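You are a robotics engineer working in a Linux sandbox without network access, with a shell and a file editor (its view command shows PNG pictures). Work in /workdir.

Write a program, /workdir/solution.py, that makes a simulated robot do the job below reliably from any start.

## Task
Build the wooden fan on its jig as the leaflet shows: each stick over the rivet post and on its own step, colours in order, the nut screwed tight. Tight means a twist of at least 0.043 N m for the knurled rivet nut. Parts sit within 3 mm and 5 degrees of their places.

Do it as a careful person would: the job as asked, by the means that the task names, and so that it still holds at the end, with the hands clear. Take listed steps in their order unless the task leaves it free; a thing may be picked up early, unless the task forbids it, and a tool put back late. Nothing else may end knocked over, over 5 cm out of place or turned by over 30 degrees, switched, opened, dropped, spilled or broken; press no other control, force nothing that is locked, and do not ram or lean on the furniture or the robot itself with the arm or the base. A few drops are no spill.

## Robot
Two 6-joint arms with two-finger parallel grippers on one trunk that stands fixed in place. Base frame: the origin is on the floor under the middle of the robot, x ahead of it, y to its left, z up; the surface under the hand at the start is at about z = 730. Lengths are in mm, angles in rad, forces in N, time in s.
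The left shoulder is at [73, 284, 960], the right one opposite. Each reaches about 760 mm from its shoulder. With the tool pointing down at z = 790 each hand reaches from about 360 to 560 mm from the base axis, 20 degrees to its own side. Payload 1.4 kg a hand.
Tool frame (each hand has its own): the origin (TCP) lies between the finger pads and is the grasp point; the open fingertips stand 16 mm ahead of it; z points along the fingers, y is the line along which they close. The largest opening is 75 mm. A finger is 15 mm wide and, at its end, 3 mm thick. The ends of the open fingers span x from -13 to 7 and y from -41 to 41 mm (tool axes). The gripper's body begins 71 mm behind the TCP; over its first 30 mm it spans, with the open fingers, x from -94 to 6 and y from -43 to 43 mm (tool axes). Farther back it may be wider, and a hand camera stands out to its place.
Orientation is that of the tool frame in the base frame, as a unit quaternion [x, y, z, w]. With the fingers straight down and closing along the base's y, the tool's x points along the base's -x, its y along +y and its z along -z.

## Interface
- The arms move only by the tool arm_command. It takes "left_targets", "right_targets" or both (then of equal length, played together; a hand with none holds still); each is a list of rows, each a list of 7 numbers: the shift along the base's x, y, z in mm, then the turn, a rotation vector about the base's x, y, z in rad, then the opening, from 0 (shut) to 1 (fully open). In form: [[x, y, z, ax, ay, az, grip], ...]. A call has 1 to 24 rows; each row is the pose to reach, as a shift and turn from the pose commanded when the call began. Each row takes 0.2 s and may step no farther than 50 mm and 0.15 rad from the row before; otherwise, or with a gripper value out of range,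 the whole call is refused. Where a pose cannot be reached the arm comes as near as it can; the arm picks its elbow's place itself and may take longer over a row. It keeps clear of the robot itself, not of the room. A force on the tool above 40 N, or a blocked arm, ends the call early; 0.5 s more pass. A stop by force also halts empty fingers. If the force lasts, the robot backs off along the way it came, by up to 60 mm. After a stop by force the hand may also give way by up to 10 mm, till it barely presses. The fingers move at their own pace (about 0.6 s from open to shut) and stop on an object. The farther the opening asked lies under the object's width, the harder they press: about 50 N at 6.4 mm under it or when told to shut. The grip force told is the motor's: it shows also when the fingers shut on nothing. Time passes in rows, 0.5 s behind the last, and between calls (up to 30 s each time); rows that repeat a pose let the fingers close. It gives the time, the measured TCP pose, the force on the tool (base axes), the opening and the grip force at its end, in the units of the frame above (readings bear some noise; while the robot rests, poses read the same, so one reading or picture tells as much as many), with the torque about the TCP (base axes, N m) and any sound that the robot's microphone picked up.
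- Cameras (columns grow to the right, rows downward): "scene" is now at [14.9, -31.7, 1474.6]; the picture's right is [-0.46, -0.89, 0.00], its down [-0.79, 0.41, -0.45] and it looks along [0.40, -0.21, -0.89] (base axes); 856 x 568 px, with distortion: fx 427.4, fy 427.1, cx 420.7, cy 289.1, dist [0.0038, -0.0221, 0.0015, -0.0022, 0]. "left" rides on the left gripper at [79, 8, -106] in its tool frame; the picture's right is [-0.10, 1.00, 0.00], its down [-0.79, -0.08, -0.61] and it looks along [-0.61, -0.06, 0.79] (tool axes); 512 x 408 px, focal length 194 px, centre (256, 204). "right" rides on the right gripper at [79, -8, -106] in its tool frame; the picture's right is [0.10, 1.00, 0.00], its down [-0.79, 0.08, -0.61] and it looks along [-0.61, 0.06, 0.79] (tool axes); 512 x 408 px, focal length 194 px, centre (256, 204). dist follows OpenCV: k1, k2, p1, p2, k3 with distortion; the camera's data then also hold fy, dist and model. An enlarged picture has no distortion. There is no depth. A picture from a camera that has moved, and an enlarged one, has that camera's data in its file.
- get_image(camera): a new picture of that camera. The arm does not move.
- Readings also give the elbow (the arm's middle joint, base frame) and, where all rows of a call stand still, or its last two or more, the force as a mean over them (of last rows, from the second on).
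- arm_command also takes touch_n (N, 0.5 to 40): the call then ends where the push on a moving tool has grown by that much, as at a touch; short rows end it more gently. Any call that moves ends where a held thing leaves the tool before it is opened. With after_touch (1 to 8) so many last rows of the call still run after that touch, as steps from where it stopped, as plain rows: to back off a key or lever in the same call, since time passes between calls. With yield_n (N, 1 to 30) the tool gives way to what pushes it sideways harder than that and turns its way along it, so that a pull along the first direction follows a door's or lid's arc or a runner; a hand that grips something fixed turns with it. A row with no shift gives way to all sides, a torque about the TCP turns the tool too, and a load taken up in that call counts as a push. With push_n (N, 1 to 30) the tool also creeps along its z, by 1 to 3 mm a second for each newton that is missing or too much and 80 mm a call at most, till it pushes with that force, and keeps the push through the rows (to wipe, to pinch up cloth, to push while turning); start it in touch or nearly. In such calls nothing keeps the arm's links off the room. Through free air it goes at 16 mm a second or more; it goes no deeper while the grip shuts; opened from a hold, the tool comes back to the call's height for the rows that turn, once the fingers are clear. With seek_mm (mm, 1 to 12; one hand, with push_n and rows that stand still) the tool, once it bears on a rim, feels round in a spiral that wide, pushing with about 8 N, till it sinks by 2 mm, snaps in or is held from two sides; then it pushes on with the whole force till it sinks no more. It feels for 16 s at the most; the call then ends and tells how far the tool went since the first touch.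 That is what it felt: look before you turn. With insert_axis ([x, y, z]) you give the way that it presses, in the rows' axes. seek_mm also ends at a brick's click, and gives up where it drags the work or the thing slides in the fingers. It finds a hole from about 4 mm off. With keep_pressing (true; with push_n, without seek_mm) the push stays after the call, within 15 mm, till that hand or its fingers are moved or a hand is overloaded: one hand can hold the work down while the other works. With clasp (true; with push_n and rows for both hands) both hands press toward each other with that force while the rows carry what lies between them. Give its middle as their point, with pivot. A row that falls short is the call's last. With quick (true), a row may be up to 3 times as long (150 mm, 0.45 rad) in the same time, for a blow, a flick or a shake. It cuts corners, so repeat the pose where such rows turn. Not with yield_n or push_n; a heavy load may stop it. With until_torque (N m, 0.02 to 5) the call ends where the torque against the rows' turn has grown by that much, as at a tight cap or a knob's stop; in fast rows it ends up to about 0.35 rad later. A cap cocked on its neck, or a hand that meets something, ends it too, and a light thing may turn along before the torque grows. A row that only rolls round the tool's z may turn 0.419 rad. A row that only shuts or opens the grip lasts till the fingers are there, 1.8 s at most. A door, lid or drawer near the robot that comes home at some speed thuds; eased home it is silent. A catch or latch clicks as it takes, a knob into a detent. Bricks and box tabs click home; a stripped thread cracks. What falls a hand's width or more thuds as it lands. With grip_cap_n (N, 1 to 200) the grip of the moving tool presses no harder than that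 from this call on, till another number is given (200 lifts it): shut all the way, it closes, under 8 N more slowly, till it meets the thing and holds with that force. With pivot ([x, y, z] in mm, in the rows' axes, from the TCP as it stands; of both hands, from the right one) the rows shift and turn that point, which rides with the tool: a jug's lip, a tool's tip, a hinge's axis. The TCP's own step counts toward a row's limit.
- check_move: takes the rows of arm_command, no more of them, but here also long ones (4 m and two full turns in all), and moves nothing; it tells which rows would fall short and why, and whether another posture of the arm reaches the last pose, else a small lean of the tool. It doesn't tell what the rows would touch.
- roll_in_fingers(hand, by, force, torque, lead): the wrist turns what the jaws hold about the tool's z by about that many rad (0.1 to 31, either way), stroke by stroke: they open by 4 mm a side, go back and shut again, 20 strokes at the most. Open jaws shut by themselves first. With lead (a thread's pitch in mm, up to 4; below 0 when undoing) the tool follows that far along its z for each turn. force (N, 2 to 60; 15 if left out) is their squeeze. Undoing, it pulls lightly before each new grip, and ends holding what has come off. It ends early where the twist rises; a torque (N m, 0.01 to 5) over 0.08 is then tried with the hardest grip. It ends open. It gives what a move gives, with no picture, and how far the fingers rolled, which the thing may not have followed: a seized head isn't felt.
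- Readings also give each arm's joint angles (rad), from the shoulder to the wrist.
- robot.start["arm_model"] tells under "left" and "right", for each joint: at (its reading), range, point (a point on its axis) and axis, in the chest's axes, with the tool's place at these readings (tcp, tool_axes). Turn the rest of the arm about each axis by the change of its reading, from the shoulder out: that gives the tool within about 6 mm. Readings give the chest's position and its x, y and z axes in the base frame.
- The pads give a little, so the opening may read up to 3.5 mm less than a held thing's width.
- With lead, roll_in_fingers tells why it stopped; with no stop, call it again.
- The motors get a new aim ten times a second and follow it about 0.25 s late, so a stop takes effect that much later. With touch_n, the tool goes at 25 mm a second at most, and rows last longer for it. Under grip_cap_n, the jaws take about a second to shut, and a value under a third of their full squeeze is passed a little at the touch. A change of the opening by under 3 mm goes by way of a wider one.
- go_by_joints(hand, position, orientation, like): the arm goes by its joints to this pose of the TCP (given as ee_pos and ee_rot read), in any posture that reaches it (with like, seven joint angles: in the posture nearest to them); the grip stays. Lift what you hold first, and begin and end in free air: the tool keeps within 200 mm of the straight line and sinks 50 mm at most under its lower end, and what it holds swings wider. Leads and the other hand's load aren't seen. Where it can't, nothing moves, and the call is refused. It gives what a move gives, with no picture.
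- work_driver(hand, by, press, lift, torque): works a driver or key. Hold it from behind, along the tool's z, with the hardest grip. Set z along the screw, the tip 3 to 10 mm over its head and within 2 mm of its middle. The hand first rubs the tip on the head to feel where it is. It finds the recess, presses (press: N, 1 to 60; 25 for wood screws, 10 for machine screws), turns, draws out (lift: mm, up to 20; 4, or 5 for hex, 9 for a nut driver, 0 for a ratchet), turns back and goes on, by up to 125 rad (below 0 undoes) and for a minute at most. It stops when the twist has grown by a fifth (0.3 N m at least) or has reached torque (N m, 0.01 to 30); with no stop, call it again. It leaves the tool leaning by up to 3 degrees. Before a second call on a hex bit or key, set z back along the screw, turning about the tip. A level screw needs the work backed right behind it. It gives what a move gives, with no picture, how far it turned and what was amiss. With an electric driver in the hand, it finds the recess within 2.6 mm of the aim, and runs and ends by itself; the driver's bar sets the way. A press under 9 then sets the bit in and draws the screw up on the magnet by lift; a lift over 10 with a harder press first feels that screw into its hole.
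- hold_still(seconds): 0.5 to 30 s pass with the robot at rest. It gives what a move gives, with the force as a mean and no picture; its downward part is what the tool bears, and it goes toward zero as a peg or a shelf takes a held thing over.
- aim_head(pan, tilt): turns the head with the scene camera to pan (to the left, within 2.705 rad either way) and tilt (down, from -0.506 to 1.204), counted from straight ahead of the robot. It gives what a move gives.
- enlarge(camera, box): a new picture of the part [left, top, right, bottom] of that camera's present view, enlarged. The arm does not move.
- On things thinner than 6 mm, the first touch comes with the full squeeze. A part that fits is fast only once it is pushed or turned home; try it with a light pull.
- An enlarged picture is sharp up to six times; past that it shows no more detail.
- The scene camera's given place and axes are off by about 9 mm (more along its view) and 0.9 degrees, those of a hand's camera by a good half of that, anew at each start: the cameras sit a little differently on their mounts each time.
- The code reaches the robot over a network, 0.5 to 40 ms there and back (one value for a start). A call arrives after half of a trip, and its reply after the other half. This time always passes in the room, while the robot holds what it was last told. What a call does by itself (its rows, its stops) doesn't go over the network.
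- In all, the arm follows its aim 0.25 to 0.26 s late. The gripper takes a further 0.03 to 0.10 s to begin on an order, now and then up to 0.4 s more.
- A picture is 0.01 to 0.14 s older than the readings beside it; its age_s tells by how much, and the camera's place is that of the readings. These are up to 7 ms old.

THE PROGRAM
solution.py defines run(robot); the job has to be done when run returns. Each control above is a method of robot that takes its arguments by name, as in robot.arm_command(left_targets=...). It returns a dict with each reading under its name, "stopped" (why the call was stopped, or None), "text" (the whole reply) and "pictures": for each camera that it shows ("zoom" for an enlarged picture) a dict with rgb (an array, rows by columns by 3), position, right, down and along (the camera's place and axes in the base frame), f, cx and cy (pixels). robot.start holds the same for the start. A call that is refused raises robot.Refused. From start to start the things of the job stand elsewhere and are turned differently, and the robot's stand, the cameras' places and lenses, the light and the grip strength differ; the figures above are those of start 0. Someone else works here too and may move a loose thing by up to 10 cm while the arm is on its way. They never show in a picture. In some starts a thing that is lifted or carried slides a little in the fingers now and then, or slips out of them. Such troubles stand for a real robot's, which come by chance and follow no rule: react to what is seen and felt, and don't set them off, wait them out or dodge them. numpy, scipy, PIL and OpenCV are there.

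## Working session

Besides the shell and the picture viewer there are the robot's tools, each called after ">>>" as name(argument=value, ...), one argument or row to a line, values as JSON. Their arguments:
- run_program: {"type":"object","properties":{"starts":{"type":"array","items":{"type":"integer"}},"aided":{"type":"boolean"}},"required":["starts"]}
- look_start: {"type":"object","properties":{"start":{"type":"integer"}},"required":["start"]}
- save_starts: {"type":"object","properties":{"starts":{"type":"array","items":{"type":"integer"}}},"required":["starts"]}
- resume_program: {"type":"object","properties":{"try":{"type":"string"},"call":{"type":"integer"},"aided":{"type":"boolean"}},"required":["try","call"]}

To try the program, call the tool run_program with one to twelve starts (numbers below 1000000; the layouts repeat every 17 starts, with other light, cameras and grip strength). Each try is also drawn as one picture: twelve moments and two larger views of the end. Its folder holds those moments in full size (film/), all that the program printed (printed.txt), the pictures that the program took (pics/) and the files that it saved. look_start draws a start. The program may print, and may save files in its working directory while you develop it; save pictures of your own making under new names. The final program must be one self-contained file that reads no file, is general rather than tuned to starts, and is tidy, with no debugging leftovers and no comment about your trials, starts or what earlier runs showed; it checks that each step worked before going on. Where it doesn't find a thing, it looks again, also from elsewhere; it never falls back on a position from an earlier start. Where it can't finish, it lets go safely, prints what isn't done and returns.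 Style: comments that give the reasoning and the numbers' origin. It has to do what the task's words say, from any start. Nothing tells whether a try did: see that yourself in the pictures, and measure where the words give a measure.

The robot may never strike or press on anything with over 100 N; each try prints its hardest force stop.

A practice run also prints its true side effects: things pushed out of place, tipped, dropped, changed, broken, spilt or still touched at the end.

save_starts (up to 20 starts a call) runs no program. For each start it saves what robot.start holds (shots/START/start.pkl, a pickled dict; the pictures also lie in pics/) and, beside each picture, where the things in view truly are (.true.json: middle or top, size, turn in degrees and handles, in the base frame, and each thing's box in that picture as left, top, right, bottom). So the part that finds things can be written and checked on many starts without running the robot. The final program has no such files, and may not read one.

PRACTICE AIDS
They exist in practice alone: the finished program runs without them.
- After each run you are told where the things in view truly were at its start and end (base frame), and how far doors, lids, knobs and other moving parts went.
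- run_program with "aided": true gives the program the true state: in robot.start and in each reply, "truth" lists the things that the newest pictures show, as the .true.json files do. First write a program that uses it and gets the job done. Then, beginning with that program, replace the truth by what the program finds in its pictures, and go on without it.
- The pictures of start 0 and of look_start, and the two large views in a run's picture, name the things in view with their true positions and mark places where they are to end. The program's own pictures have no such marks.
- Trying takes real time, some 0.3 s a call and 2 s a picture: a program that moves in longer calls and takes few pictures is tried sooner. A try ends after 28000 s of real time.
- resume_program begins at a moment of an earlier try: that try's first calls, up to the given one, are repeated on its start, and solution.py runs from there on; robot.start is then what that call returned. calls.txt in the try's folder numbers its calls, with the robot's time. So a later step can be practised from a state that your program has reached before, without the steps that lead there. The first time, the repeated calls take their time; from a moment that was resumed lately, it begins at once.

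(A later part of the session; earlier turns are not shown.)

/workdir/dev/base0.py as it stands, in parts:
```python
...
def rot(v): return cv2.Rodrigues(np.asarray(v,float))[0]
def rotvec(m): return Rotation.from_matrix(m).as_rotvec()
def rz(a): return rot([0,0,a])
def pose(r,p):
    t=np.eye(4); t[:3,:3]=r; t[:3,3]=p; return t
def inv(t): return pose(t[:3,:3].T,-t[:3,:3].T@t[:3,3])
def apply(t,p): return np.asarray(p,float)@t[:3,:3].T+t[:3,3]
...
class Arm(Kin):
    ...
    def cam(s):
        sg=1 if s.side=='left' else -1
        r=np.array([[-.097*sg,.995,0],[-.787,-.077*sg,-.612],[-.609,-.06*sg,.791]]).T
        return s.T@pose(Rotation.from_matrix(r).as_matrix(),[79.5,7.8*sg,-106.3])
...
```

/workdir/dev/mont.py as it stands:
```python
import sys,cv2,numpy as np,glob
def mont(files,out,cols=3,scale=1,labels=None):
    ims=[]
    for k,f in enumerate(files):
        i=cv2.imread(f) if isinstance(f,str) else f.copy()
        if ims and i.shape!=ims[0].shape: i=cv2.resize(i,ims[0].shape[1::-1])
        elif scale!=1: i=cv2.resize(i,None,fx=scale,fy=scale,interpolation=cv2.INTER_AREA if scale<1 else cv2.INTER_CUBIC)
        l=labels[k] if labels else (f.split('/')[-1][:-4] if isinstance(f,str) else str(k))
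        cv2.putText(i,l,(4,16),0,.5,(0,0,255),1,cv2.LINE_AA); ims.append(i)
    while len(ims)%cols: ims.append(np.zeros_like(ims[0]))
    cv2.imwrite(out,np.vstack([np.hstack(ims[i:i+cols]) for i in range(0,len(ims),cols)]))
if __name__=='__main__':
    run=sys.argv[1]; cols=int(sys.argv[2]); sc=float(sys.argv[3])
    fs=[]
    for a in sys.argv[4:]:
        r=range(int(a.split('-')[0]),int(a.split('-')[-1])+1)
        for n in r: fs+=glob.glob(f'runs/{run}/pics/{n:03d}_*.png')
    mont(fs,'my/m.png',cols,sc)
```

View /workdir/my/a.png

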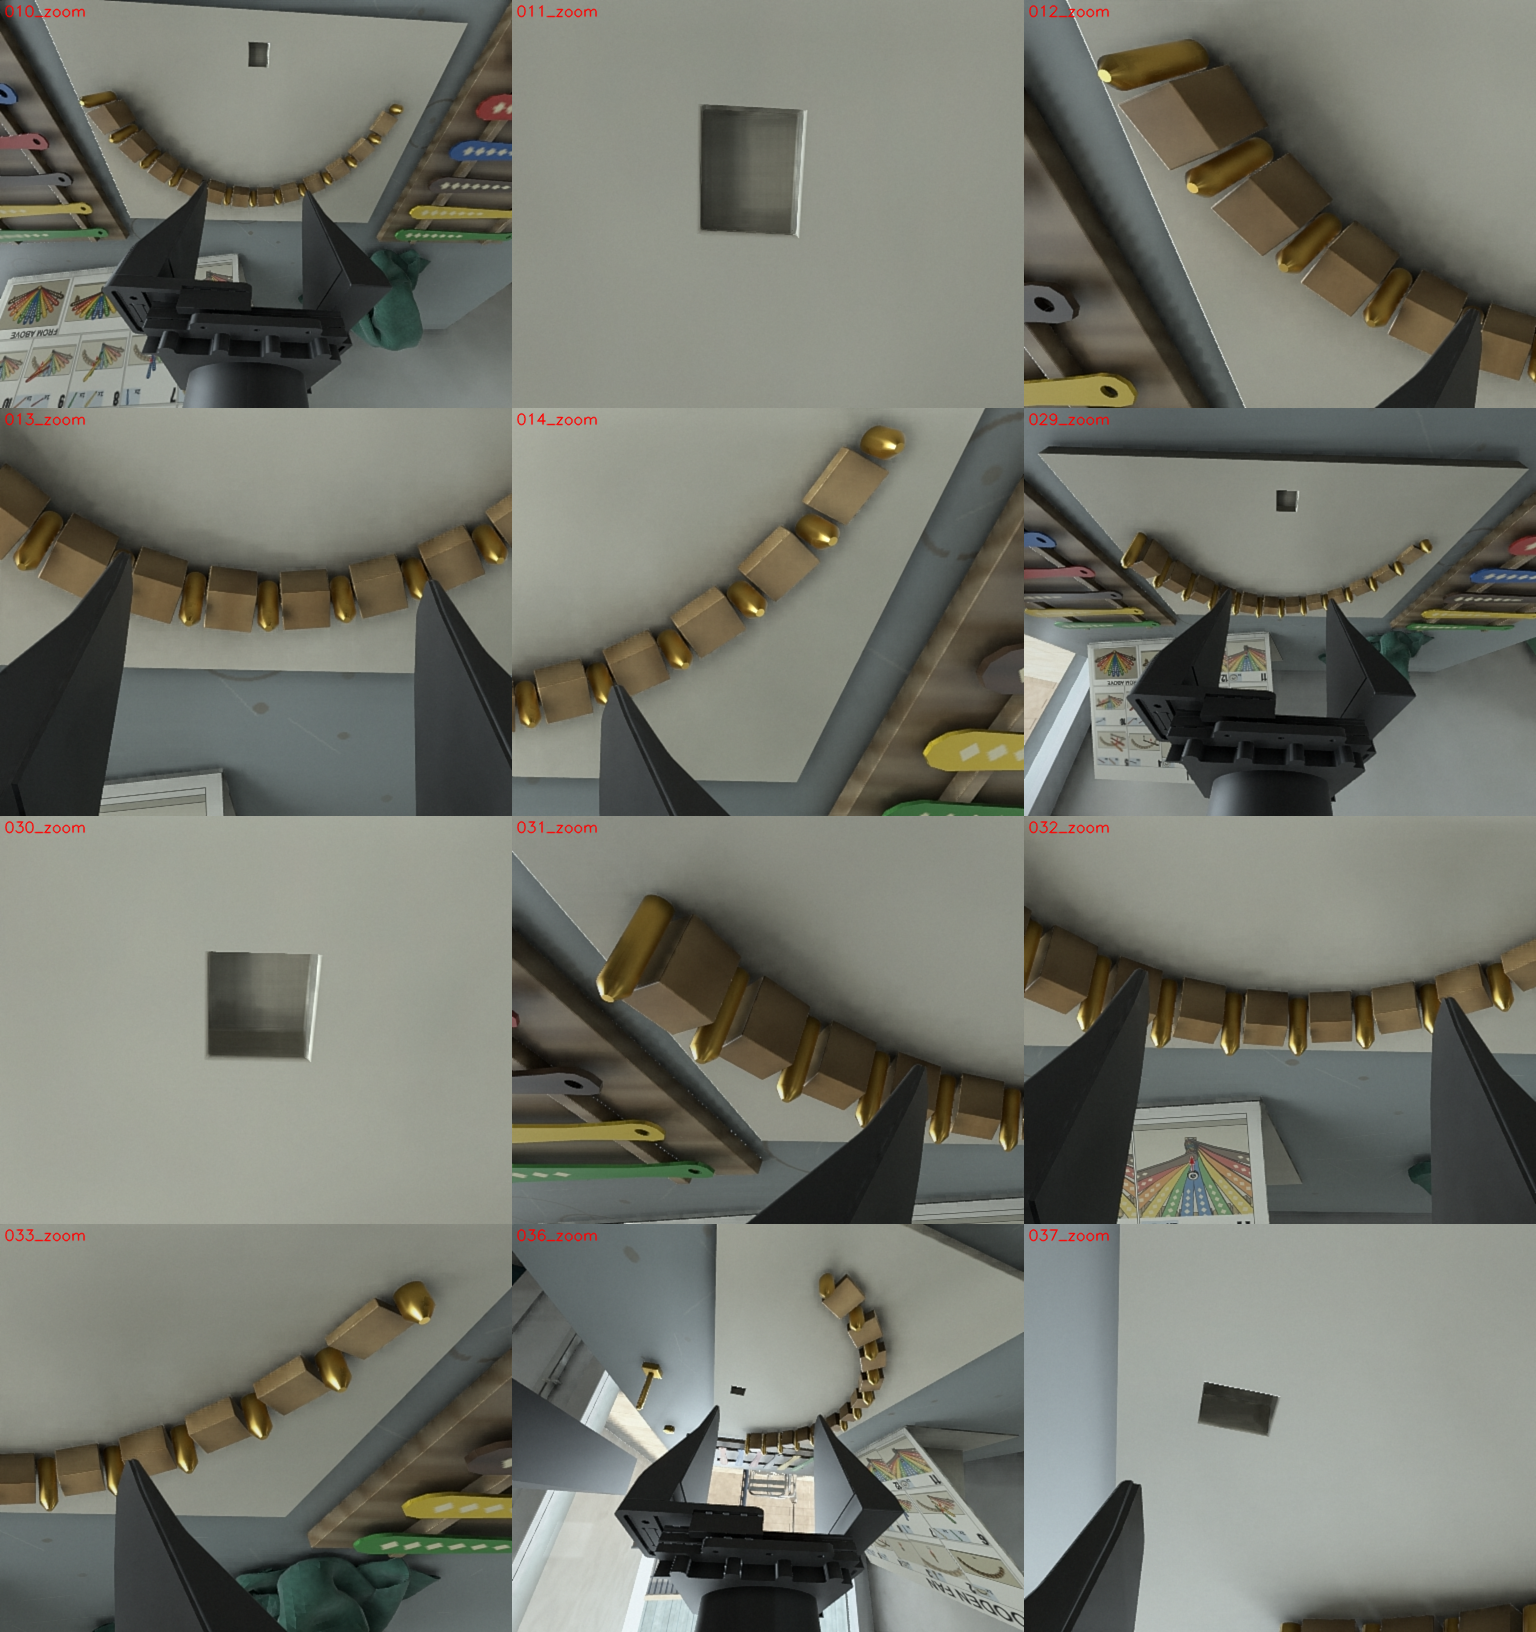

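View /workdir/my/b.png

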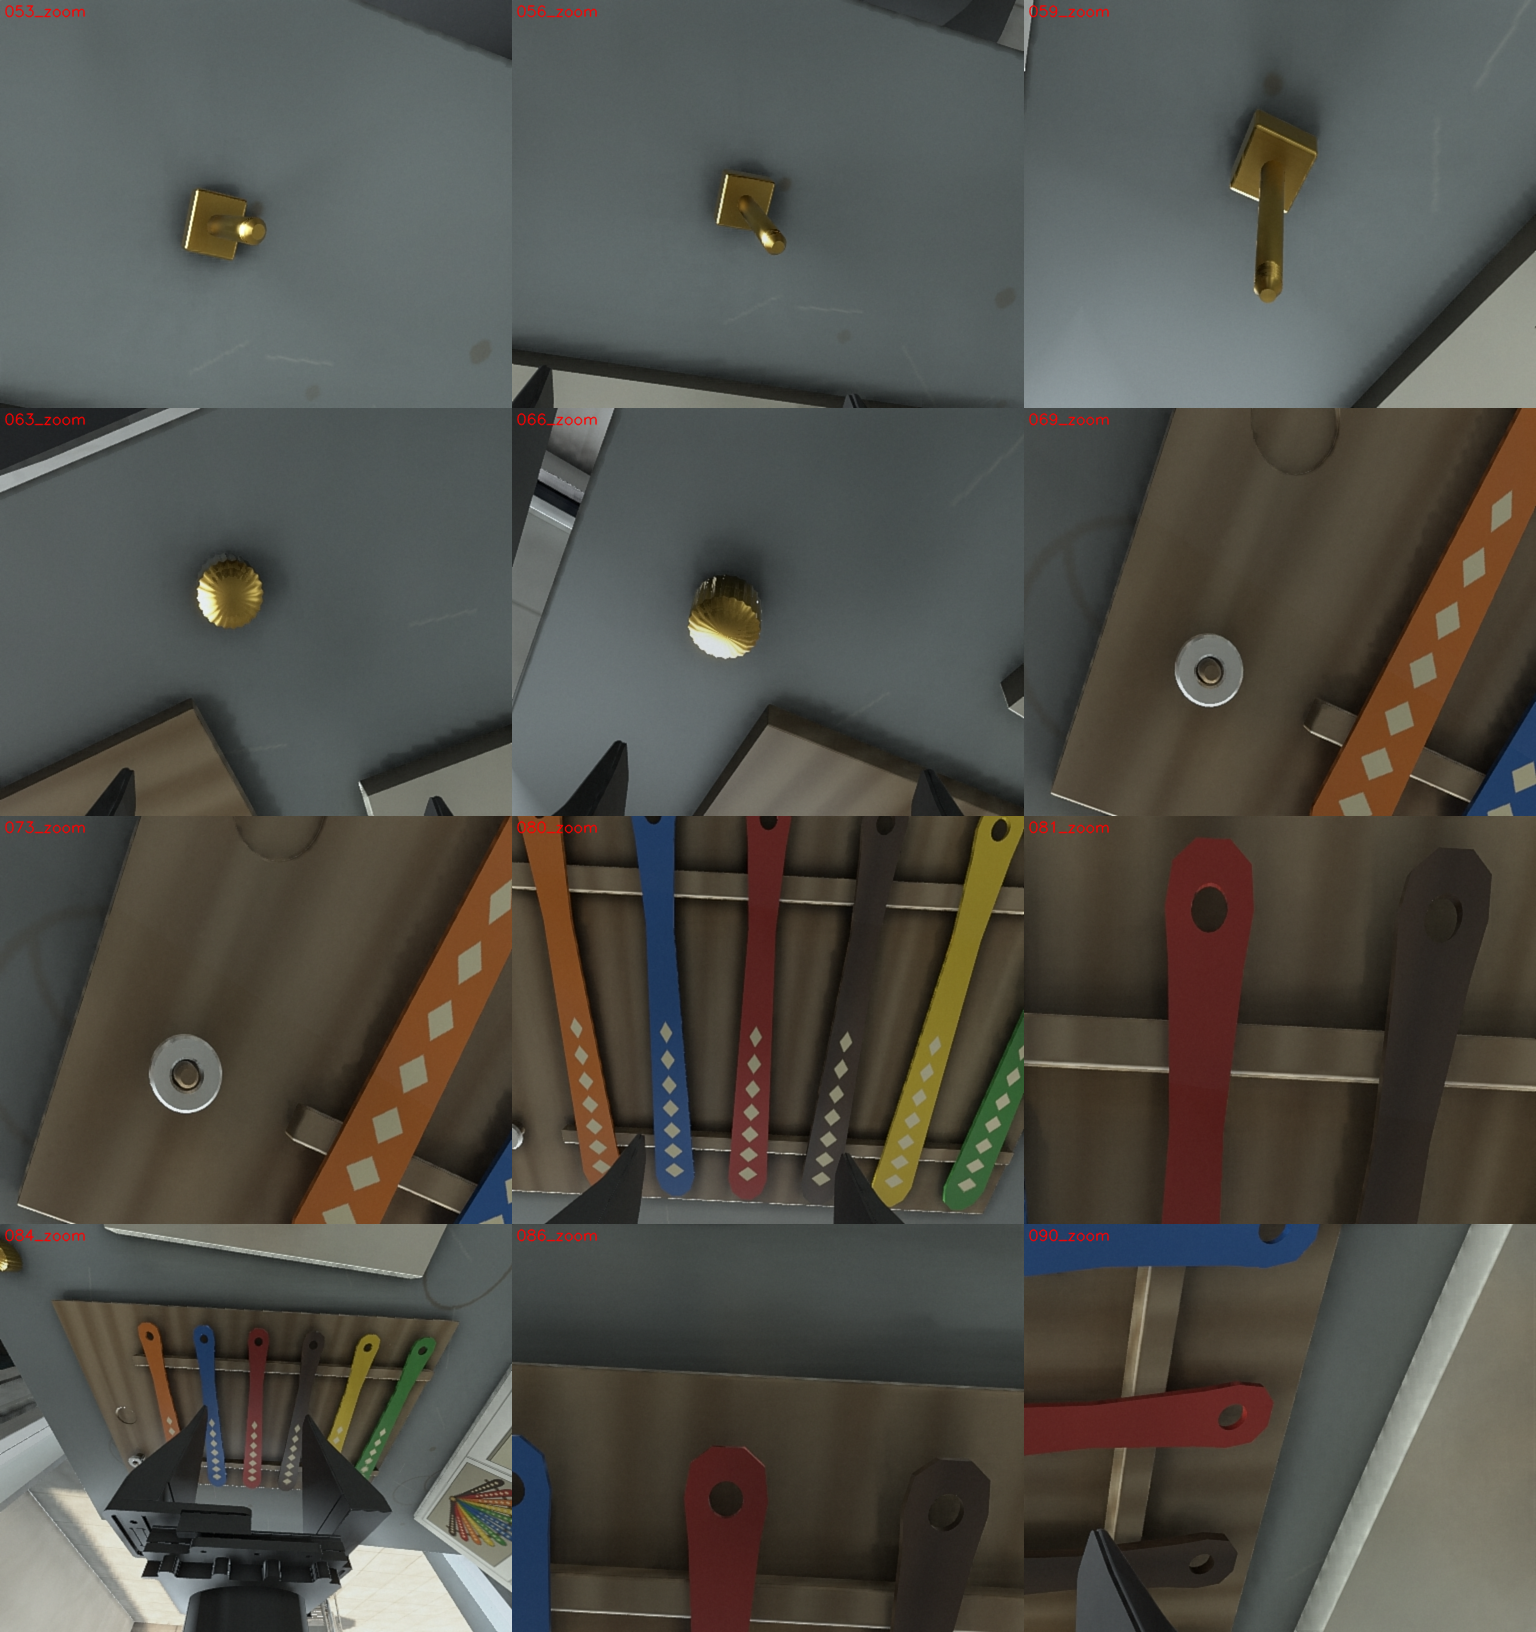

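View /workdir/my/m.png

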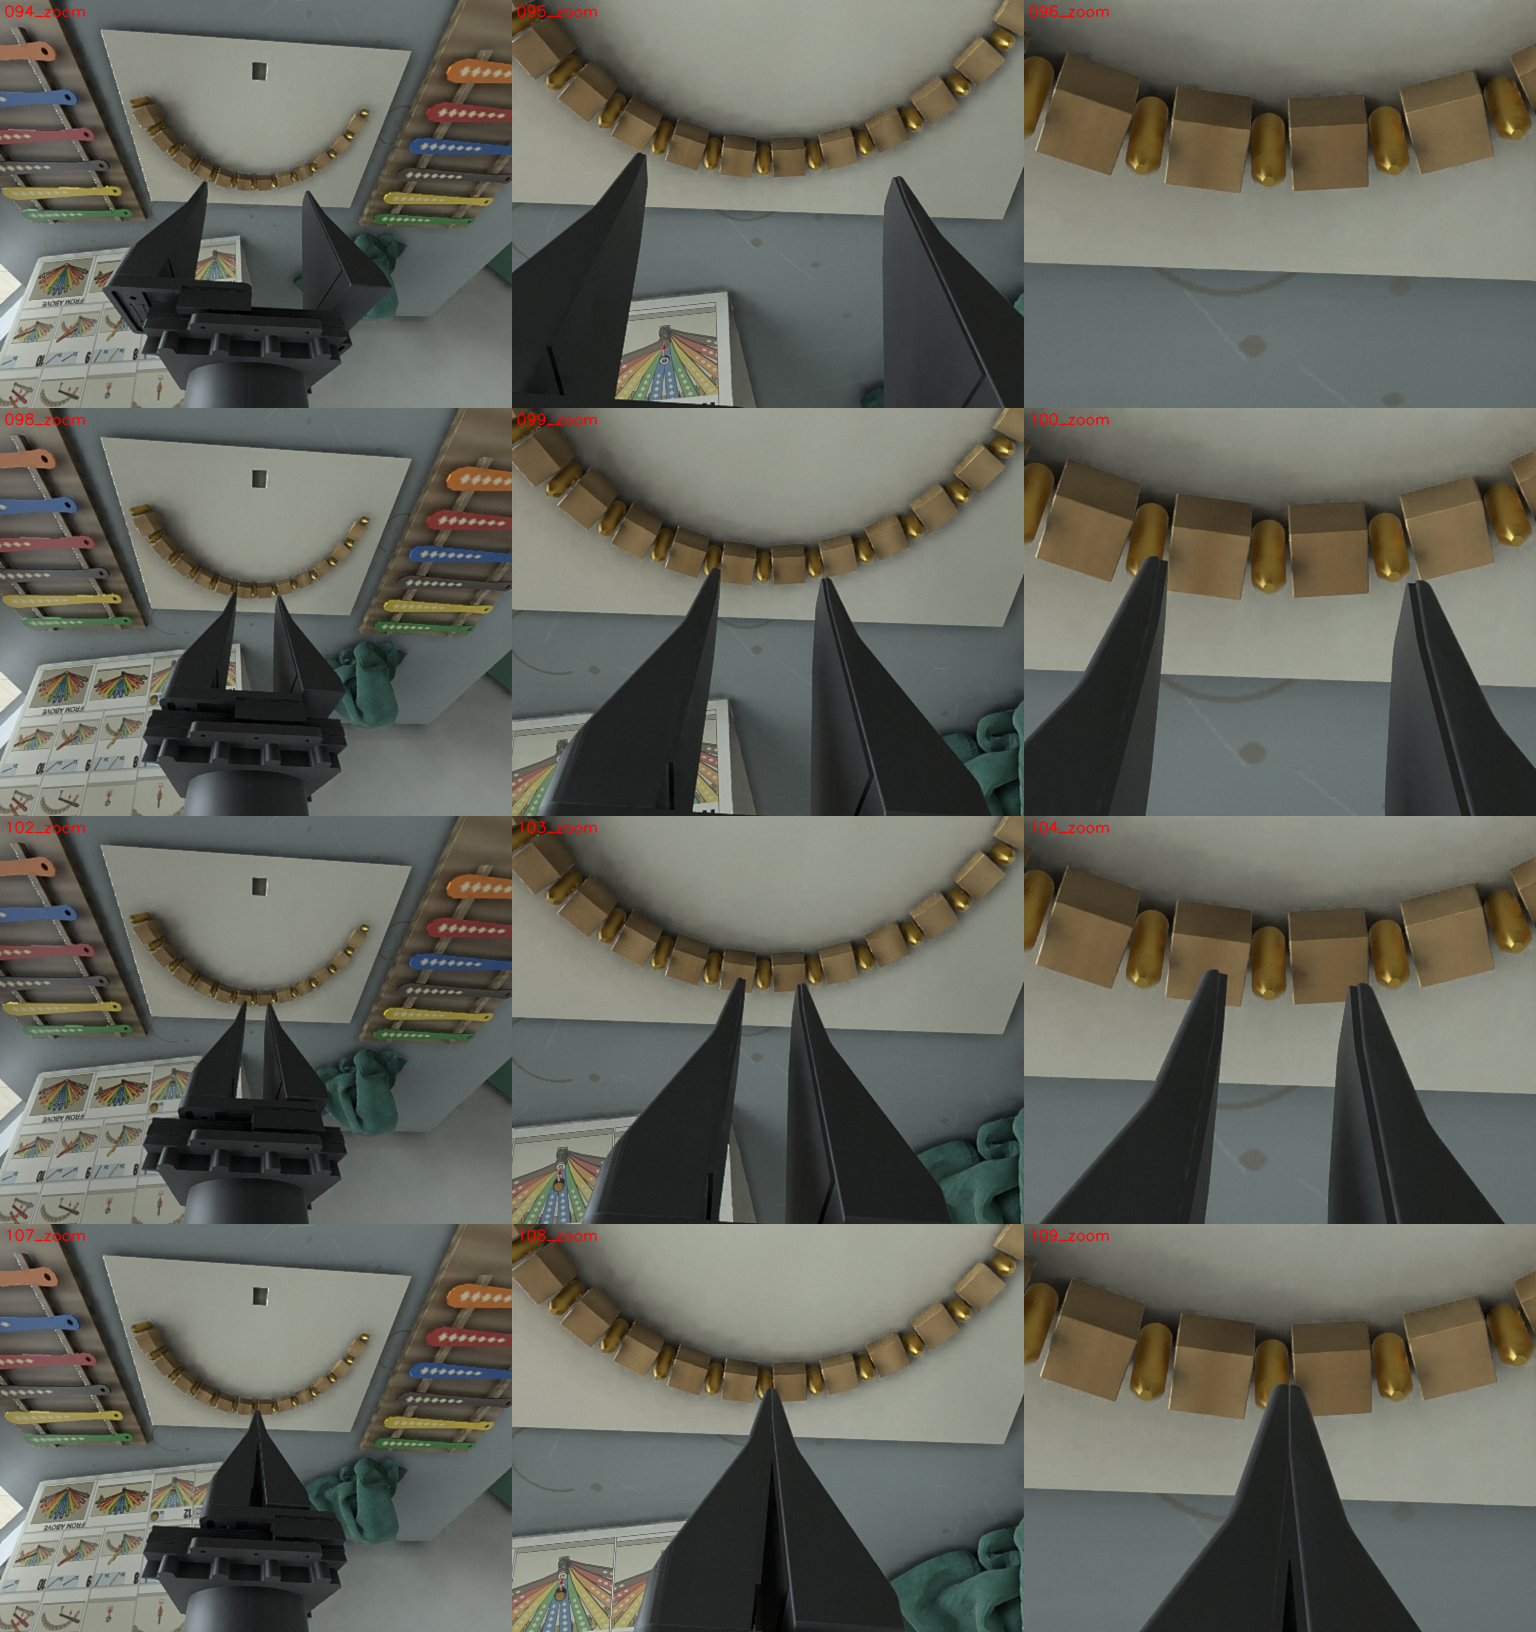

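```bash
cd /workdir
cat > dev/geo.py <<'EOF'
import sys,json,glob,pickle,numpy as np,cv2
sys.path.insert(0,'/workdir/dev')
from base0 import *
from mont import mont
from scipy.optimize import least_squares
np.set_printoptions(precision=2,suppress=True,linewidth=160)
def load(run,n):
    f=glob.glob(f'/workdir/runs/{run}/pics/{n:03d}_*.png')[0]
    p=json.load(open(f[:-4]+'.json')); p['rgb']=cv2.imread(f)[:,:,::-1].copy()
    p['T']=pose(Rotation.from_matrix(np.array([p['right'],p['down'],p['along']]).T).as_matrix(),p['position']); return p
def proj(p,T,X):
    c=apply(inv(T),X); return c[...,:2]/c[...,2:]*p['f']+[p['cx'],p['cy']]
def back(p,T,uv,z):
    d=np.c_[(np.atleast_2d(uv)-[p['cx'],p['cy']])/p['f'],np.ones(len(np.atleast_2d(uv)))]@T[:3,:3].T
    return T[:3,3]+d*((z-T[2,3])/d[:,2])[:,None]
def search(p,uv,n,reach,off=0.):
    img=p.setdefault('s',cv2.GaussianBlur(np.sqrt(p['rgb'].astype(np.float32)),(0,0),.7))
    s=np.arange(-reach-1,reach+1.01,.5); t=n[:,::-1]*[1,-1]
    pr=0
    for k in (-1,0,1):
        xy=(uv[:,None]+k*t[:,None]+s[None,:,None]*n[:,None]+off).astype(np.float32)
        pr=pr+cv2.remap(img,xy[...,0],xy[...,1],cv2.INTER_LINEAR,borderMode=cv2.BORDER_REPLICATE)/3
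    g=np.linalg.norm(pr[:,2:]-pr[:,:-2],axis=2); s=s[1:-1]
    i=np.argmax(g[:,1:-1]*np.exp(-(s[1:-1]/reach)**2/2),1)+1; r=np.arange(len(i))
    a,b,c=g[r,i-1],g[r,i],g[r,i+1]
    d=s[i]+.5*np.clip(.5*(a-c)/np.minimum(a-2*b+c,-1e-6),-1,1)
    h,w=img.shape[:2]
    ok=(uv[:,0]>3)&(uv[:,0]<w-4)&(uv[:,1]>3)&(uv[:,1]<h-4)&(b>.15)
    return d,ok
def seg(a,b,n=None,m=.06):
    a,b=np.array(a,float),np.array(b,float); n=n or max(3,int(np.linalg.norm(b-a)/2))
    return np.c_[a+np.linspace(m,1-m,n)[:,None]*(b-a),np.tile((b-a)/np.linalg.norm(b-a),(n,1))]
def poly(P,n=None,close=True):
    P=np.array(P,float); return np.vstack([seg(P[i],P[(i+1)%len(P)],n) for i in range(len(P)-(not close))])
def circ(c,r,n=24):
    a=np.arange(n)*2*np.pi/n; return np.c_[c[0]+r*np.cos(a),c[1]+r*np.sin(a),np.full(n,c[2]),-np.sin(a),np.cos(a),np.zeros(n)]
def fitx(model,x,prior,reaches=(12,8,5,3,2,2),mask=None):
    """model(x)-> list of (pic,Tcam,edges)"""
    x=np.array(x,float); x0=x.copy()
    for reach in reaches:
        obs=[]
        for p,T,E in model(x):
            uv=proj(p,T,E[:,:3]); t=proj(p,T,E[:,:3]+.1*E[:,3:])-uv; t/=np.linalg.norm(t,axis=1)[:,None]; n=t[:,::-1]*[1,-1]
            d,ok=search(p,uv,n,reach,OFF); ok&=apply(inv(T),E[:,:3])[:,2]>20
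            if 'mask' in p:
                i=np.clip(uv.astype(int),0,np.array(p['mask'].shape[::-1])-1); ok&=~p['mask'][i[:,1],i[:,0]]
            obs.append((uv+d[:,None]*n,n,ok))
        def res(x):
            return np.concatenate([(((proj(p,T,E[ok,:3])-o[ok])*n[ok]).sum(1)) for (p,T,E),(o,n,ok) in zip(model(x),obs)])
        sc=max(.3,reach/5)
        for it in range(4):
            r=res(x); Jm=np.array([(res(x+1e-4*e)-r)/1e-4 for e in np.eye(len(x))]).T
            w=1/(1+(r/sc)**2); H=Jm.T@(w[:,None]*Jm)+np.diag(1/np.array(prior)**2)
            x=x-np.linalg.solve(H,Jm.T@(w*r)+(x-x0)/np.array(prior)**2)
    r=res(x)
    return x,np.median(abs(r)),np.sqrt(np.diag(np.linalg.inv(H)))*.3
OFF=-0.5
def delta(T,x): return pose(rot(x[3:6])@T[:3,:3],T[:3,3]+x[:3])
def draw(p,T,E,k=1,col=(0,0,255),gain=1.4):
    im=cv2.resize(np.clip(p['rgb'][:,:,::-1]*gain,0,255).astype(np.uint8),None,fx=k,fy=k,interpolation=cv2.INTER_CUBIC)
    for u in (proj(p,T,E[:,:3])+OFF+.5)*k-.5:
        if np.abs(u).max()<5000: cv2.circle(im,(int(round(u[0])),int(round(u[1]))),0,col,-1)
    return im
def rect(p,T,z,x0,x1,y0,y1,k):
    X,Y=np.meshgrid(np.arange(x0,x1,1/k),np.arange(y1,y0,-1/k))
    uv=(proj(p,T,np.dstack([X,Y,np.full_like(X,z)]))+OFF).astype(np.float32)
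    return cv2.remap(p['rgb'],uv[...,0],uv[...,1],cv2.INTER_CUBIC)[:,:,::-1].copy()
EOF
python3 - <<'EOF'
import sys; sys.path.insert(0,'dev')
from geo import *
for n in (10,11,12): p=load('004_start0',n); print(p['f'],p['cx'],p['cy'])
l=pickle.load(open('runs/004_start0/log.pkl','rb')); print([l[i][1] for i in (9,10,11)])
# scene zoom: plate corners
p=load('002_start0',6)
print(back(p,p['T'],[[564,34],[753,307],[201,568],[444,384],[474,372],[485,396],[455,409]],742))
for z in (740,742,745):
  p=load('004_start0',94); print(back(p,p['T'],[[101,30],[411,51],[350,207],[150,201],[260,71]],z))
EOF
```

```text
194.4 256.0 204.0
976.0 225.9 919.3
582.2 601.8 377.7
[{'camera': 'right', 'box': [0, 0, 512, 408]}, {'camera': 'right', 'box': [211, 21, 313, 102]}, {'camera': 'right', 'box': [55, 78, 226, 214]}]
[[ 487.41 -393.84  742.  ]
 [ 276.97 -390.66  742.  ]
 [ 280.12  -59.89  742.  ]
 [ 314.12 -217.71  742.  ]
 [ 312.96 -235.42  742.  ]
 [ 297.77 -233.74  742.  ]
 [ 298.46 -215.89  742.  ]]
[[ 310.55 -391.12  740.  ]
 [ 291.63  -69.35  740.  ]
 [ 500.28  -51.38  740.  ]
 [ 523.15 -386.76  740.  ]
 [ 326.84 -227.52  740.  ]]
[[ 310.61 -389.94  742.  ]
 [ 291.83  -70.61  742.  ]
 [ 498.89  -52.78  742.  ]
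 [ 521.6  -385.6   742.  ]
 [ 326.78 -227.58  742.  ]]
[[ 310.7  -388.15  745.  ]
 [ 292.13  -72.5   745.  ]
 [ 496.82  -54.87  745.  ]
 [ 519.26 -383.87  745.  ]
 [ 326.68 -227.66  745.  ]]
```

```bash
cd /workdir; cat > dev/g1.py <<'EOF'
import sys; sys.path.insert(0,'dev')
from geo import *
R='004_start0'
groups=[range(4,9),range(10,15),range(16,21),range(23,28),range(29,34),range(36,41),[94,95,96]]
G=[[load(R,n) for n in g] for g in groups]
for g in G:
    for p in g:
        p['mask']=cv2.dilate((cv2.blur(p['rgb'].max(2),(3,3))<58).astype(np.uint8),np.ones((5,5)))>0
        p['mask']=cv2.morphologyEx(p['mask'].astype(np.uint8),cv2.MORPH_OPEN,np.ones((15,15)))>0
Jg=pose(np.eye(3),[315,-225,742])
def plate(a=25): return poly([[-a,-165,0],[210-a,-165,0],[210-a,165,0],[-a,165,0]])
Ts=[]
for g in G:
    p=g[0]; T0=inv(Jg)@p['T']
    # yaw error guess
    best=None
    for yw in (-.06,-.03):
      for dx in (-10,0):
        T1=delta(T0,[dx,0,0,0,0,yw])
        x,e,sd=fitx(lambda x:[(p,delta(T1,x),plate())],np.zeros(6),[10]*3+[.05]*3,(16,12,8,5,3,2))
        if best is None or e<best[0]: best=(e,delta(T1,x))
    T=best[1]; Ts.append(T); print(best[0],T[:3,3]-T0[:3,3],np.degrees(rotvec(T[:3,:3]@T0[:3,:3].T)))
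pickle.dump(Ts,open('my/Ts.pkl','wb'))
mont([draw(g[0],T,plate()) for g,T in zip(G,Ts)][:6],'my/m.png',3)
for g,T in list(zip(G,Ts))[:5]:
    x,e,sd=fitx(lambda x:[(g[1],T,poly([[x[0]-x[2],x[1]-x[2],0],[x[0]+x[2],x[1]-x[2],0],[x[0]+x[2],x[1]+x[2],0],[x[0]-x[2],x[1]+x[2],0]]))],[0,0,9],[5,5,2],(20,12,8,4))
    print(x,e)
EOF
python3 dev/g1.py
```

```text
0.06812934626858182 [-1.27  1.64  6.35] [ 0.22  2.1  -3.42]
0.08614332777106472 [-1.84  1.2   6.76] [ 0.33  2.25 -3.36]
0.031233202571948497 [-4.24 -7.02  4.83] [-0.53  2.11 -3.67]
0.03822829849490727 [4.96 5.93 6.27] [ 0.85  2.31 -3.24]
0.10199322250165864 [-4.52  0.21  1.74] [ 1.27  2.47 -3.12]
0.09436063157387664 [-6.64 -2.27 -1.74] [ 0.21 -1.84 -2.72]
0.08233563206000848 [-1.27  2.37  5.56] [ 0.2   2.04 -3.3 ]Traceback (most recent call last):
  File "/workdir/dev/g1.py", line 26, in <module>
    x,e,sd=fitx(lambda x:[(g[1],T,poly([[x[0]-x[2],x[1]-x[2],0],[x[0]+x[2],x[1]-x[2],0],[x[0]+x[2],x[1]+x[2],0],[x[0]-x[2],x[1]+x[2],0]]))],[0,0,9],[5,5,2],(20,12,8,4))
           ~~~~^^^^^^^^^^^^^^^^^^^^^^^^^^^^^^^^^^^^^^^^^^^^^^^^^^^^^^^^^^^^^^^^^^^^^^^^^^^^^^^^^^^^^^^^^^^^^^^^^^^^^^^^^^^^^^^^^^^^^^^^^^^^^^^^^^^^^^^^^^^^^^^^^^^^^^^^^
  File "/workdir/dev/geo.py", line 52, in fitx
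    r=res(x); Jm=np.array([(res(x+1e-4*e)-r)/1e-4 for e in np.eye(len(x))]).T
  File "/workdir/dev/geo.py", line 49, in res
    return np.concatenate([(((proj(p,T,E[ok,:3])-o[ok])*n[ok]).sum(1)) for (p,T,E),(o,n,ok) in zip(model(x),obs)])
                                       ~^^^^^^^
IndexError: boolean index did not match indexed array along axis 0; size of axis is 32 but size of corresponding boolean axis is 36
```

View /workdir/my/m.png

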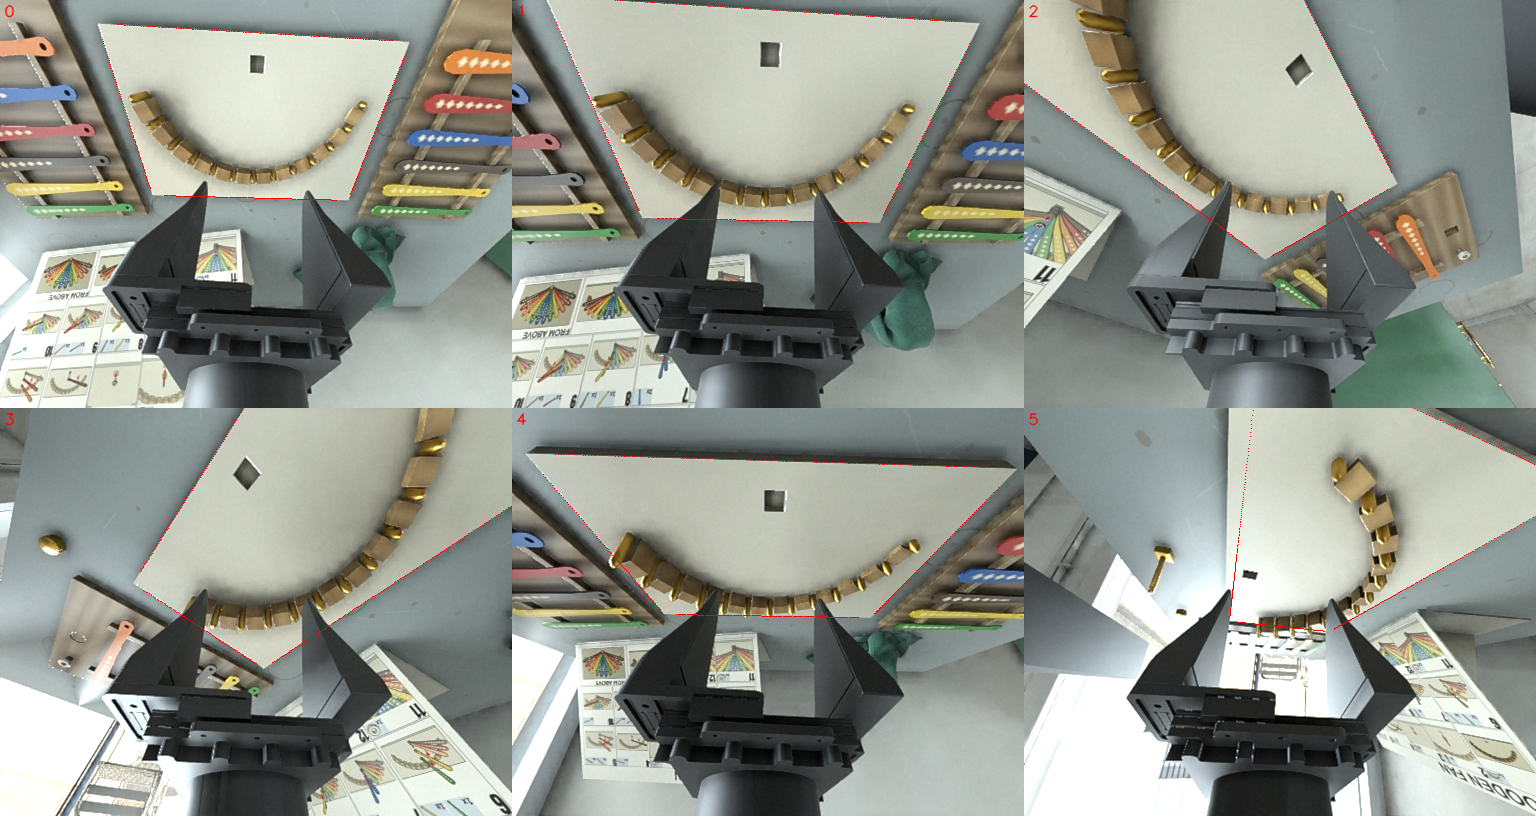

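```bash
cd /workdir; cat > dev/g2.py <<'EOF'
import sys; sys.path.insert(0,'dev')
from geo import *
R='004_start0'
groups=[range(4,9),range(10,15),range(16,21),range(23,28),range(29,34)]
G=[[load(R,n) for n in g] for g in groups]
for g in G:
    for p in g:
        p['mask']=cv2.dilate((cv2.blur(p['rgb'].max(2),(3,3))<58).astype(np.uint8),np.ones((5,5)))>0
        p['mask']=cv2.morphologyEx(p['mask'].astype(np.uint8),cv2.MORPH_OPEN,np.ones((15,15)))>0
    del g[1]['mask']
Ts=pickle.load(open('my/Ts.pkl','rb'))[:5]
sq=lambda x:poly([[x[0]-x[2],x[1]-x[2],0],[x[0]+x[2],x[1]-x[2],0],[x[0]+x[2],x[1]+x[2],0],[x[0]-x[2],x[1]+x[2],0]],12)
for g,T in zip(G,Ts):
    x,e,sd=fitx(lambda x:[(g[1],T,sq(x))],[0,0,9],[5,5,2],(20,12,8,4)); print(x,e)
# triangulate a few clicked points from view 1 (12,13,14) and view 4 (31,32,33)
def tri(obs):
    A=0;b=0
    for p,T,uv in obs:
        d=T[:3,:3]@np.r_[(np.array(uv)+.5-[p['cx'],p['cy']])/p['f'],1]; d/=np.linalg.norm(d); M=np.eye(3)-np.outer(d,d); A=A+M; b=b+M@T[:3,3]
    X=np.linalg.solve(A,b); return X,np.hypot(X[0],X[1]),np.degrees(np.arctan2(X[1],X[0]))
a,b=G[1],G[4]
for i,u,v in ((2,(80,75),(95,181)),(2,(168,187),(192,242)),(2,(259,267),(276,281)),(4,(383,39),(423,96)),(4,(319,132),(342,162)),(4,(247,202),(262,211)),(3,(268,217),(274,234))):
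    print('pin',tri([(a[i],Ts[1],u),(b[i],Ts[4],v)]))
for i,u,v in ((2,(96,106),(113,190)),(2,(145,169),(171,219)),(2,(211,139),(213,208)),(2,(156,79),(153,168)),(4,(293,90),(327,116)),(4,(334,115),(360,134))):
    print('step',tri([(a[i],Ts[1],u),(b[i],Ts[4],v)]))
EOF
python3 dev/g2.py
```

```text
[2.12 0.29 8.29] 0.2268075412311315
[2.08 0.04 8.32] 0.23469555526702748
[2.13 0.2  8.31] 0.15076805402238674
[2.14 0.39 8.32] 0.10807523472951223
[ 2.1  -0.04  8.26] 0.3153908909440474
pin (array([  37.68, -133.32,   38.6 ]), np.float64(138.53914379882843), np.float64(-74.2176787300032))
pin (array([  66.02, -122.3 ,   37.6 ]), np.float64(138.98175483548417), np.float64(-61.63915064396129))
pin (array([  91.31, -105.93,   35.04]), np.float64(139.84875202519692), np.float64(-49.23961802128291))
pin (array([ 37.6 , 132.25,  13.56]), np.float64(137.48869345486523), np.float64(74.12982918116165))
pin (array([ 66.04, 123.07,  15.11]), np.float64(139.66340993414008), np.float64(61.782687896019596))
pin (array([ 90.14, 105.26,  18.56]), np.float64(138.57799484098237), np.float64(49.42430422142829))
pin (array([140.06,   0.11,  25.61]), np.float64(140.0637791565425), np.float64(0.044578817884548635))
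step (array([  45.9 , -135.54,   34.37]), np.float64(143.09813082372688), np.float64(-71.28953254650541))
step (array([  63.45, -130.78,   30.67]), np.float64(145.3604339991972), np.float64(-64.1188998901645))
step (array([  53.27, -109.31,   33.95]), np.float64(121.59820672143468), np.float64(-64.01765641729547))
step (array([  38.97, -119.85,   31.85]), np.float64(126.02824700569376), np.float64(-71.98612156747825))
step (array([ 55.91, 115.91,   3.63]), np.float64(128.68654545982392), np.float64(64.24952442065735))
step (array([ 63.48, 132.33,   4.3 ]), np.float64(146.77186209315877), np.float64(64.37345950561026))
```

```bash
cd /workdir; cat > dev/g3.py <<'EOF'
import sys; sys.path.insert(0,'dev')
from geo import *
R='004_start0'
groups=[range(4,9),range(10,15),range(16,21),range(23,28),range(29,34)]
G=[[load(R,n) for n in g] for g in groups]
for g in G:
    for p in g:
        p['mask']=cv2.dilate((cv2.blur(p['rgb'].max(2),(3,3))<50).astype(np.uint8),np.ones((5,5)))>0
        p['mask']=cv2.morphologyEx(p['mask'].astype(np.uint8),cv2.MORPH_OPEN,np.ones((15,15)))>0
    del g[1]['mask']
Ts=[pose(np.eye(3),[-2,0,0])@T for T in pickle.load(open('my/Ts.pkl','rb'))[:5]]
def tf(T,E): return np.c_[apply(T,E[:,:3]),E[:,3:]@T[:3,:3].T]
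def cyl(c,r,z0,z1,cam,n=6):
    d=np.array(c[:2])-cam[:2]; D=np.linalg.norm(d); d/=D; s=np.array([-d[1],d[0]]); k=min(r/D,.99)
    return np.vstack([seg([*(c[:2]+r*(sg*s*np.sqrt(1-k*k)-k*d)),z0],[*(c[:2]+r*(sg*s*np.sqrt(1-k*k)-k*d)),z1],n) for sg in (1,-1)])
def shape(s,cam):
    a,sk,r0,r1,w,pitch,rp,pr,ph,tr=s[:10]; h=s[10:22]
    E=[poly([[-a,-165,0],[210-a,-165,0],[210-a,165,0],[-a,165,0]],60),poly([[-sk,-sk,0],[sk,-sk,0],[sk,sk,0],[-sk,sk,0]],8)]
    for k in range(12):
        T=pose(rz(np.radians((5.5-k)*pitch)),[0,0,0])
        E.append(tf(T,poly([[r0,-w,h[k]],[r1,-w,h[k]],[r1,w,h[k]],[r0,w,h[k]]],6)))
        E.append(tf(T,seg([r0,-w,0],[r0,w,0],5)))
    for k in range(13):
        an=np.radians((6-k)*pitch); c=rp*np.array([np.cos(an),np.sin(an)]); top=h[min(k,11)]+ph
        E.append(cyl(c,pr,max(top-14,0),top-5,cam,4)); E.append(circ([*c,top],tr,8))
    return np.vstack(E)
s0=np.r_[27,8.3,124,144,8.8,12.5,137,3.5,7,1.2,4+np.array([0,3.5,5.9,8.3,10.7,13.1,15.5,17.9,20.3,22.7,25.1,27.5])]
def model(x):
    out=[]
    for i,g in enumerate(G):
        T=delta(Ts[i],x[22+6*i:28+6*i]); E=shape(x[:22],T[:3,3]); out+=[(p,T,E) for p in g]
    return out
x,e,sd=fitx(model,np.r_[s0,np.zeros(30)],[2]*22+([1]*3+[.005]*3)*5,(8,6,4,3,2))
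print(x[:22],e,sd[:22]); print(np.diff(x[10:22])); print(x[22:].reshape(-1,6))
m=model(x); mont([draw(*m[i]) for i in (7,9,22,24)],'my/m.png',2,1.4)
pickle.dump([delta(Ts[i],x[22+6*i:28+6*i]) for i in range(5)],open('my/Ts2.pkl','wb'))
EOF
time python3 dev/g3.py
```

```text
[ 27.04   8.31 127.52 146.53   9.54  12.5  137.12   4.1    8.06   0.     4.65   8.23  10.14  12.33  14.75  16.89  19.14  21.34  23.43  25.53  27.64  30.09] 0.39473757571584034 [0.01 0.   0.01 0.02 0.   0.   0.03 0.   0.03 0.01 0.04 0.03 0.03 0.03 0.03 0.03 0.03 0.03 0.03 0.03 0.03 0.03]
[3.58 1.9  2.19 2.42 2.14 2.26 2.2  2.09 2.1  2.11 2.44]
[[-0.17 -0.5   0.46  0.   -0.    0.  ]
 [-0.13  0.18  0.24 -0.   -0.    0.  ]
 [-0.38 -0.31  0.11  0.   -0.    0.  ]
 [-0.4  -0.47  0.03  0.   -0.   -0.  ]
 [-0.22  0.17 -0.26 -0.   -0.    0.  ]]
real	0m15.146s
user	0m17.277s
sys	0m0.128s
```

View /workdir/my/m.png

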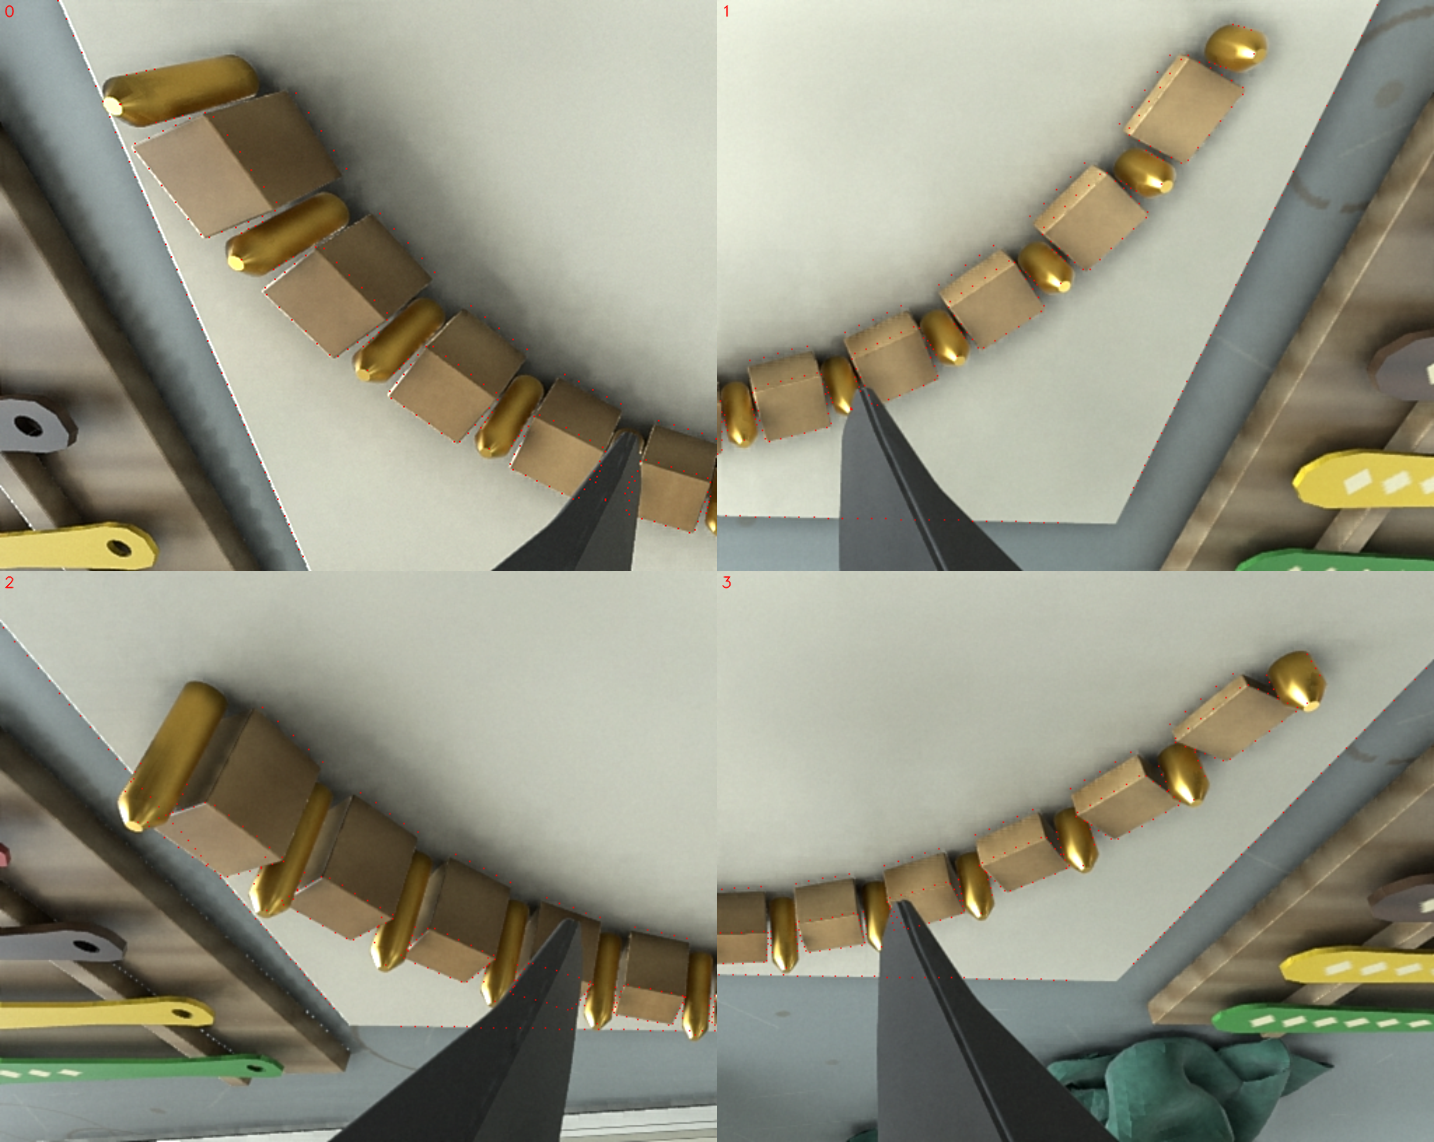

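```bash
cd /workdir
cat > dev/g4.py <<'EOF'
import sys; sys.path.insert(0,'dev')
from geo import *
p=load('002_start0',9)
H=back(p,p['T'],[[416.5,419],[368,362.5],[320.5,309],[277,256.5],[234.5,207.5],[192.5,160]],750.1); print(H,np.linalg.norm(np.diff(H,axis=0),axis=1))
v=(H[-1]-H[0]); yaw=np.arctan2(v[1],v[0])-np.pi/2
F=pose(rz(yaw),H[2]); T=inv(F)@p['T']
print('board',back(p,T,[[139,162],[404,30],[750,382],[470,549]],-10))
print('rails',back(p,T,[[195,128],[205,123],[471,428],[459,434],[346,55],[357,50],[633,335],[621,342]],-2.2))
print('washer',back(p,T,[[667,374]],2),back(p,T,[[584,430]],-10))
im=rect(p,T,0,-20,180,-20,20,7)
for x in range(-20,180,10): cv2.line(im,((x+20)*7,0),((x+20)*7,8),(255,255,255)); cv2.putText(im,str(x),((x+20)*7,20),0,.35,(255,255,255))
cv2.imwrite('my/m.png',im)
EOF
python3 dev/g4.py
```

```text
[[ 297.38 -451.11  750.1 ]
 [ 340.12 -448.35  750.1 ]
 [ 382.57 -444.85  750.1 ]
 [ 424.97 -442.87  750.1 ]
 [ 466.54 -439.97  750.1 ]
 [ 508.49 -436.63  750.1 ]] [42.83 42.59 42.45 41.66 42.09]
board [[ -22.01  148.19  -10.  ]
 [ 182.02  149.32  -10.  ]
 [ 180.64 -160.06  -10.  ]
 [ -20.1  -159.78  -10.  ]]
rails [[  17.33  147.17   -2.2 ]
 [  24.77  147.23   -2.2 ]
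 [  23.43 -104.61   -2.2 ]
 [  15.42 -104.16   -2.2 ]
 [ 131.49  146.46   -2.2 ]
 [ 139.89  146.19   -2.2 ]
 [ 140.31 -104.69   -2.2 ]
 [ 131.34 -104.74   -2.2 ]]
washer [[ 135.25 -135.29    2.  ]] [[  80.53 -135.47  -10.  ]]
```

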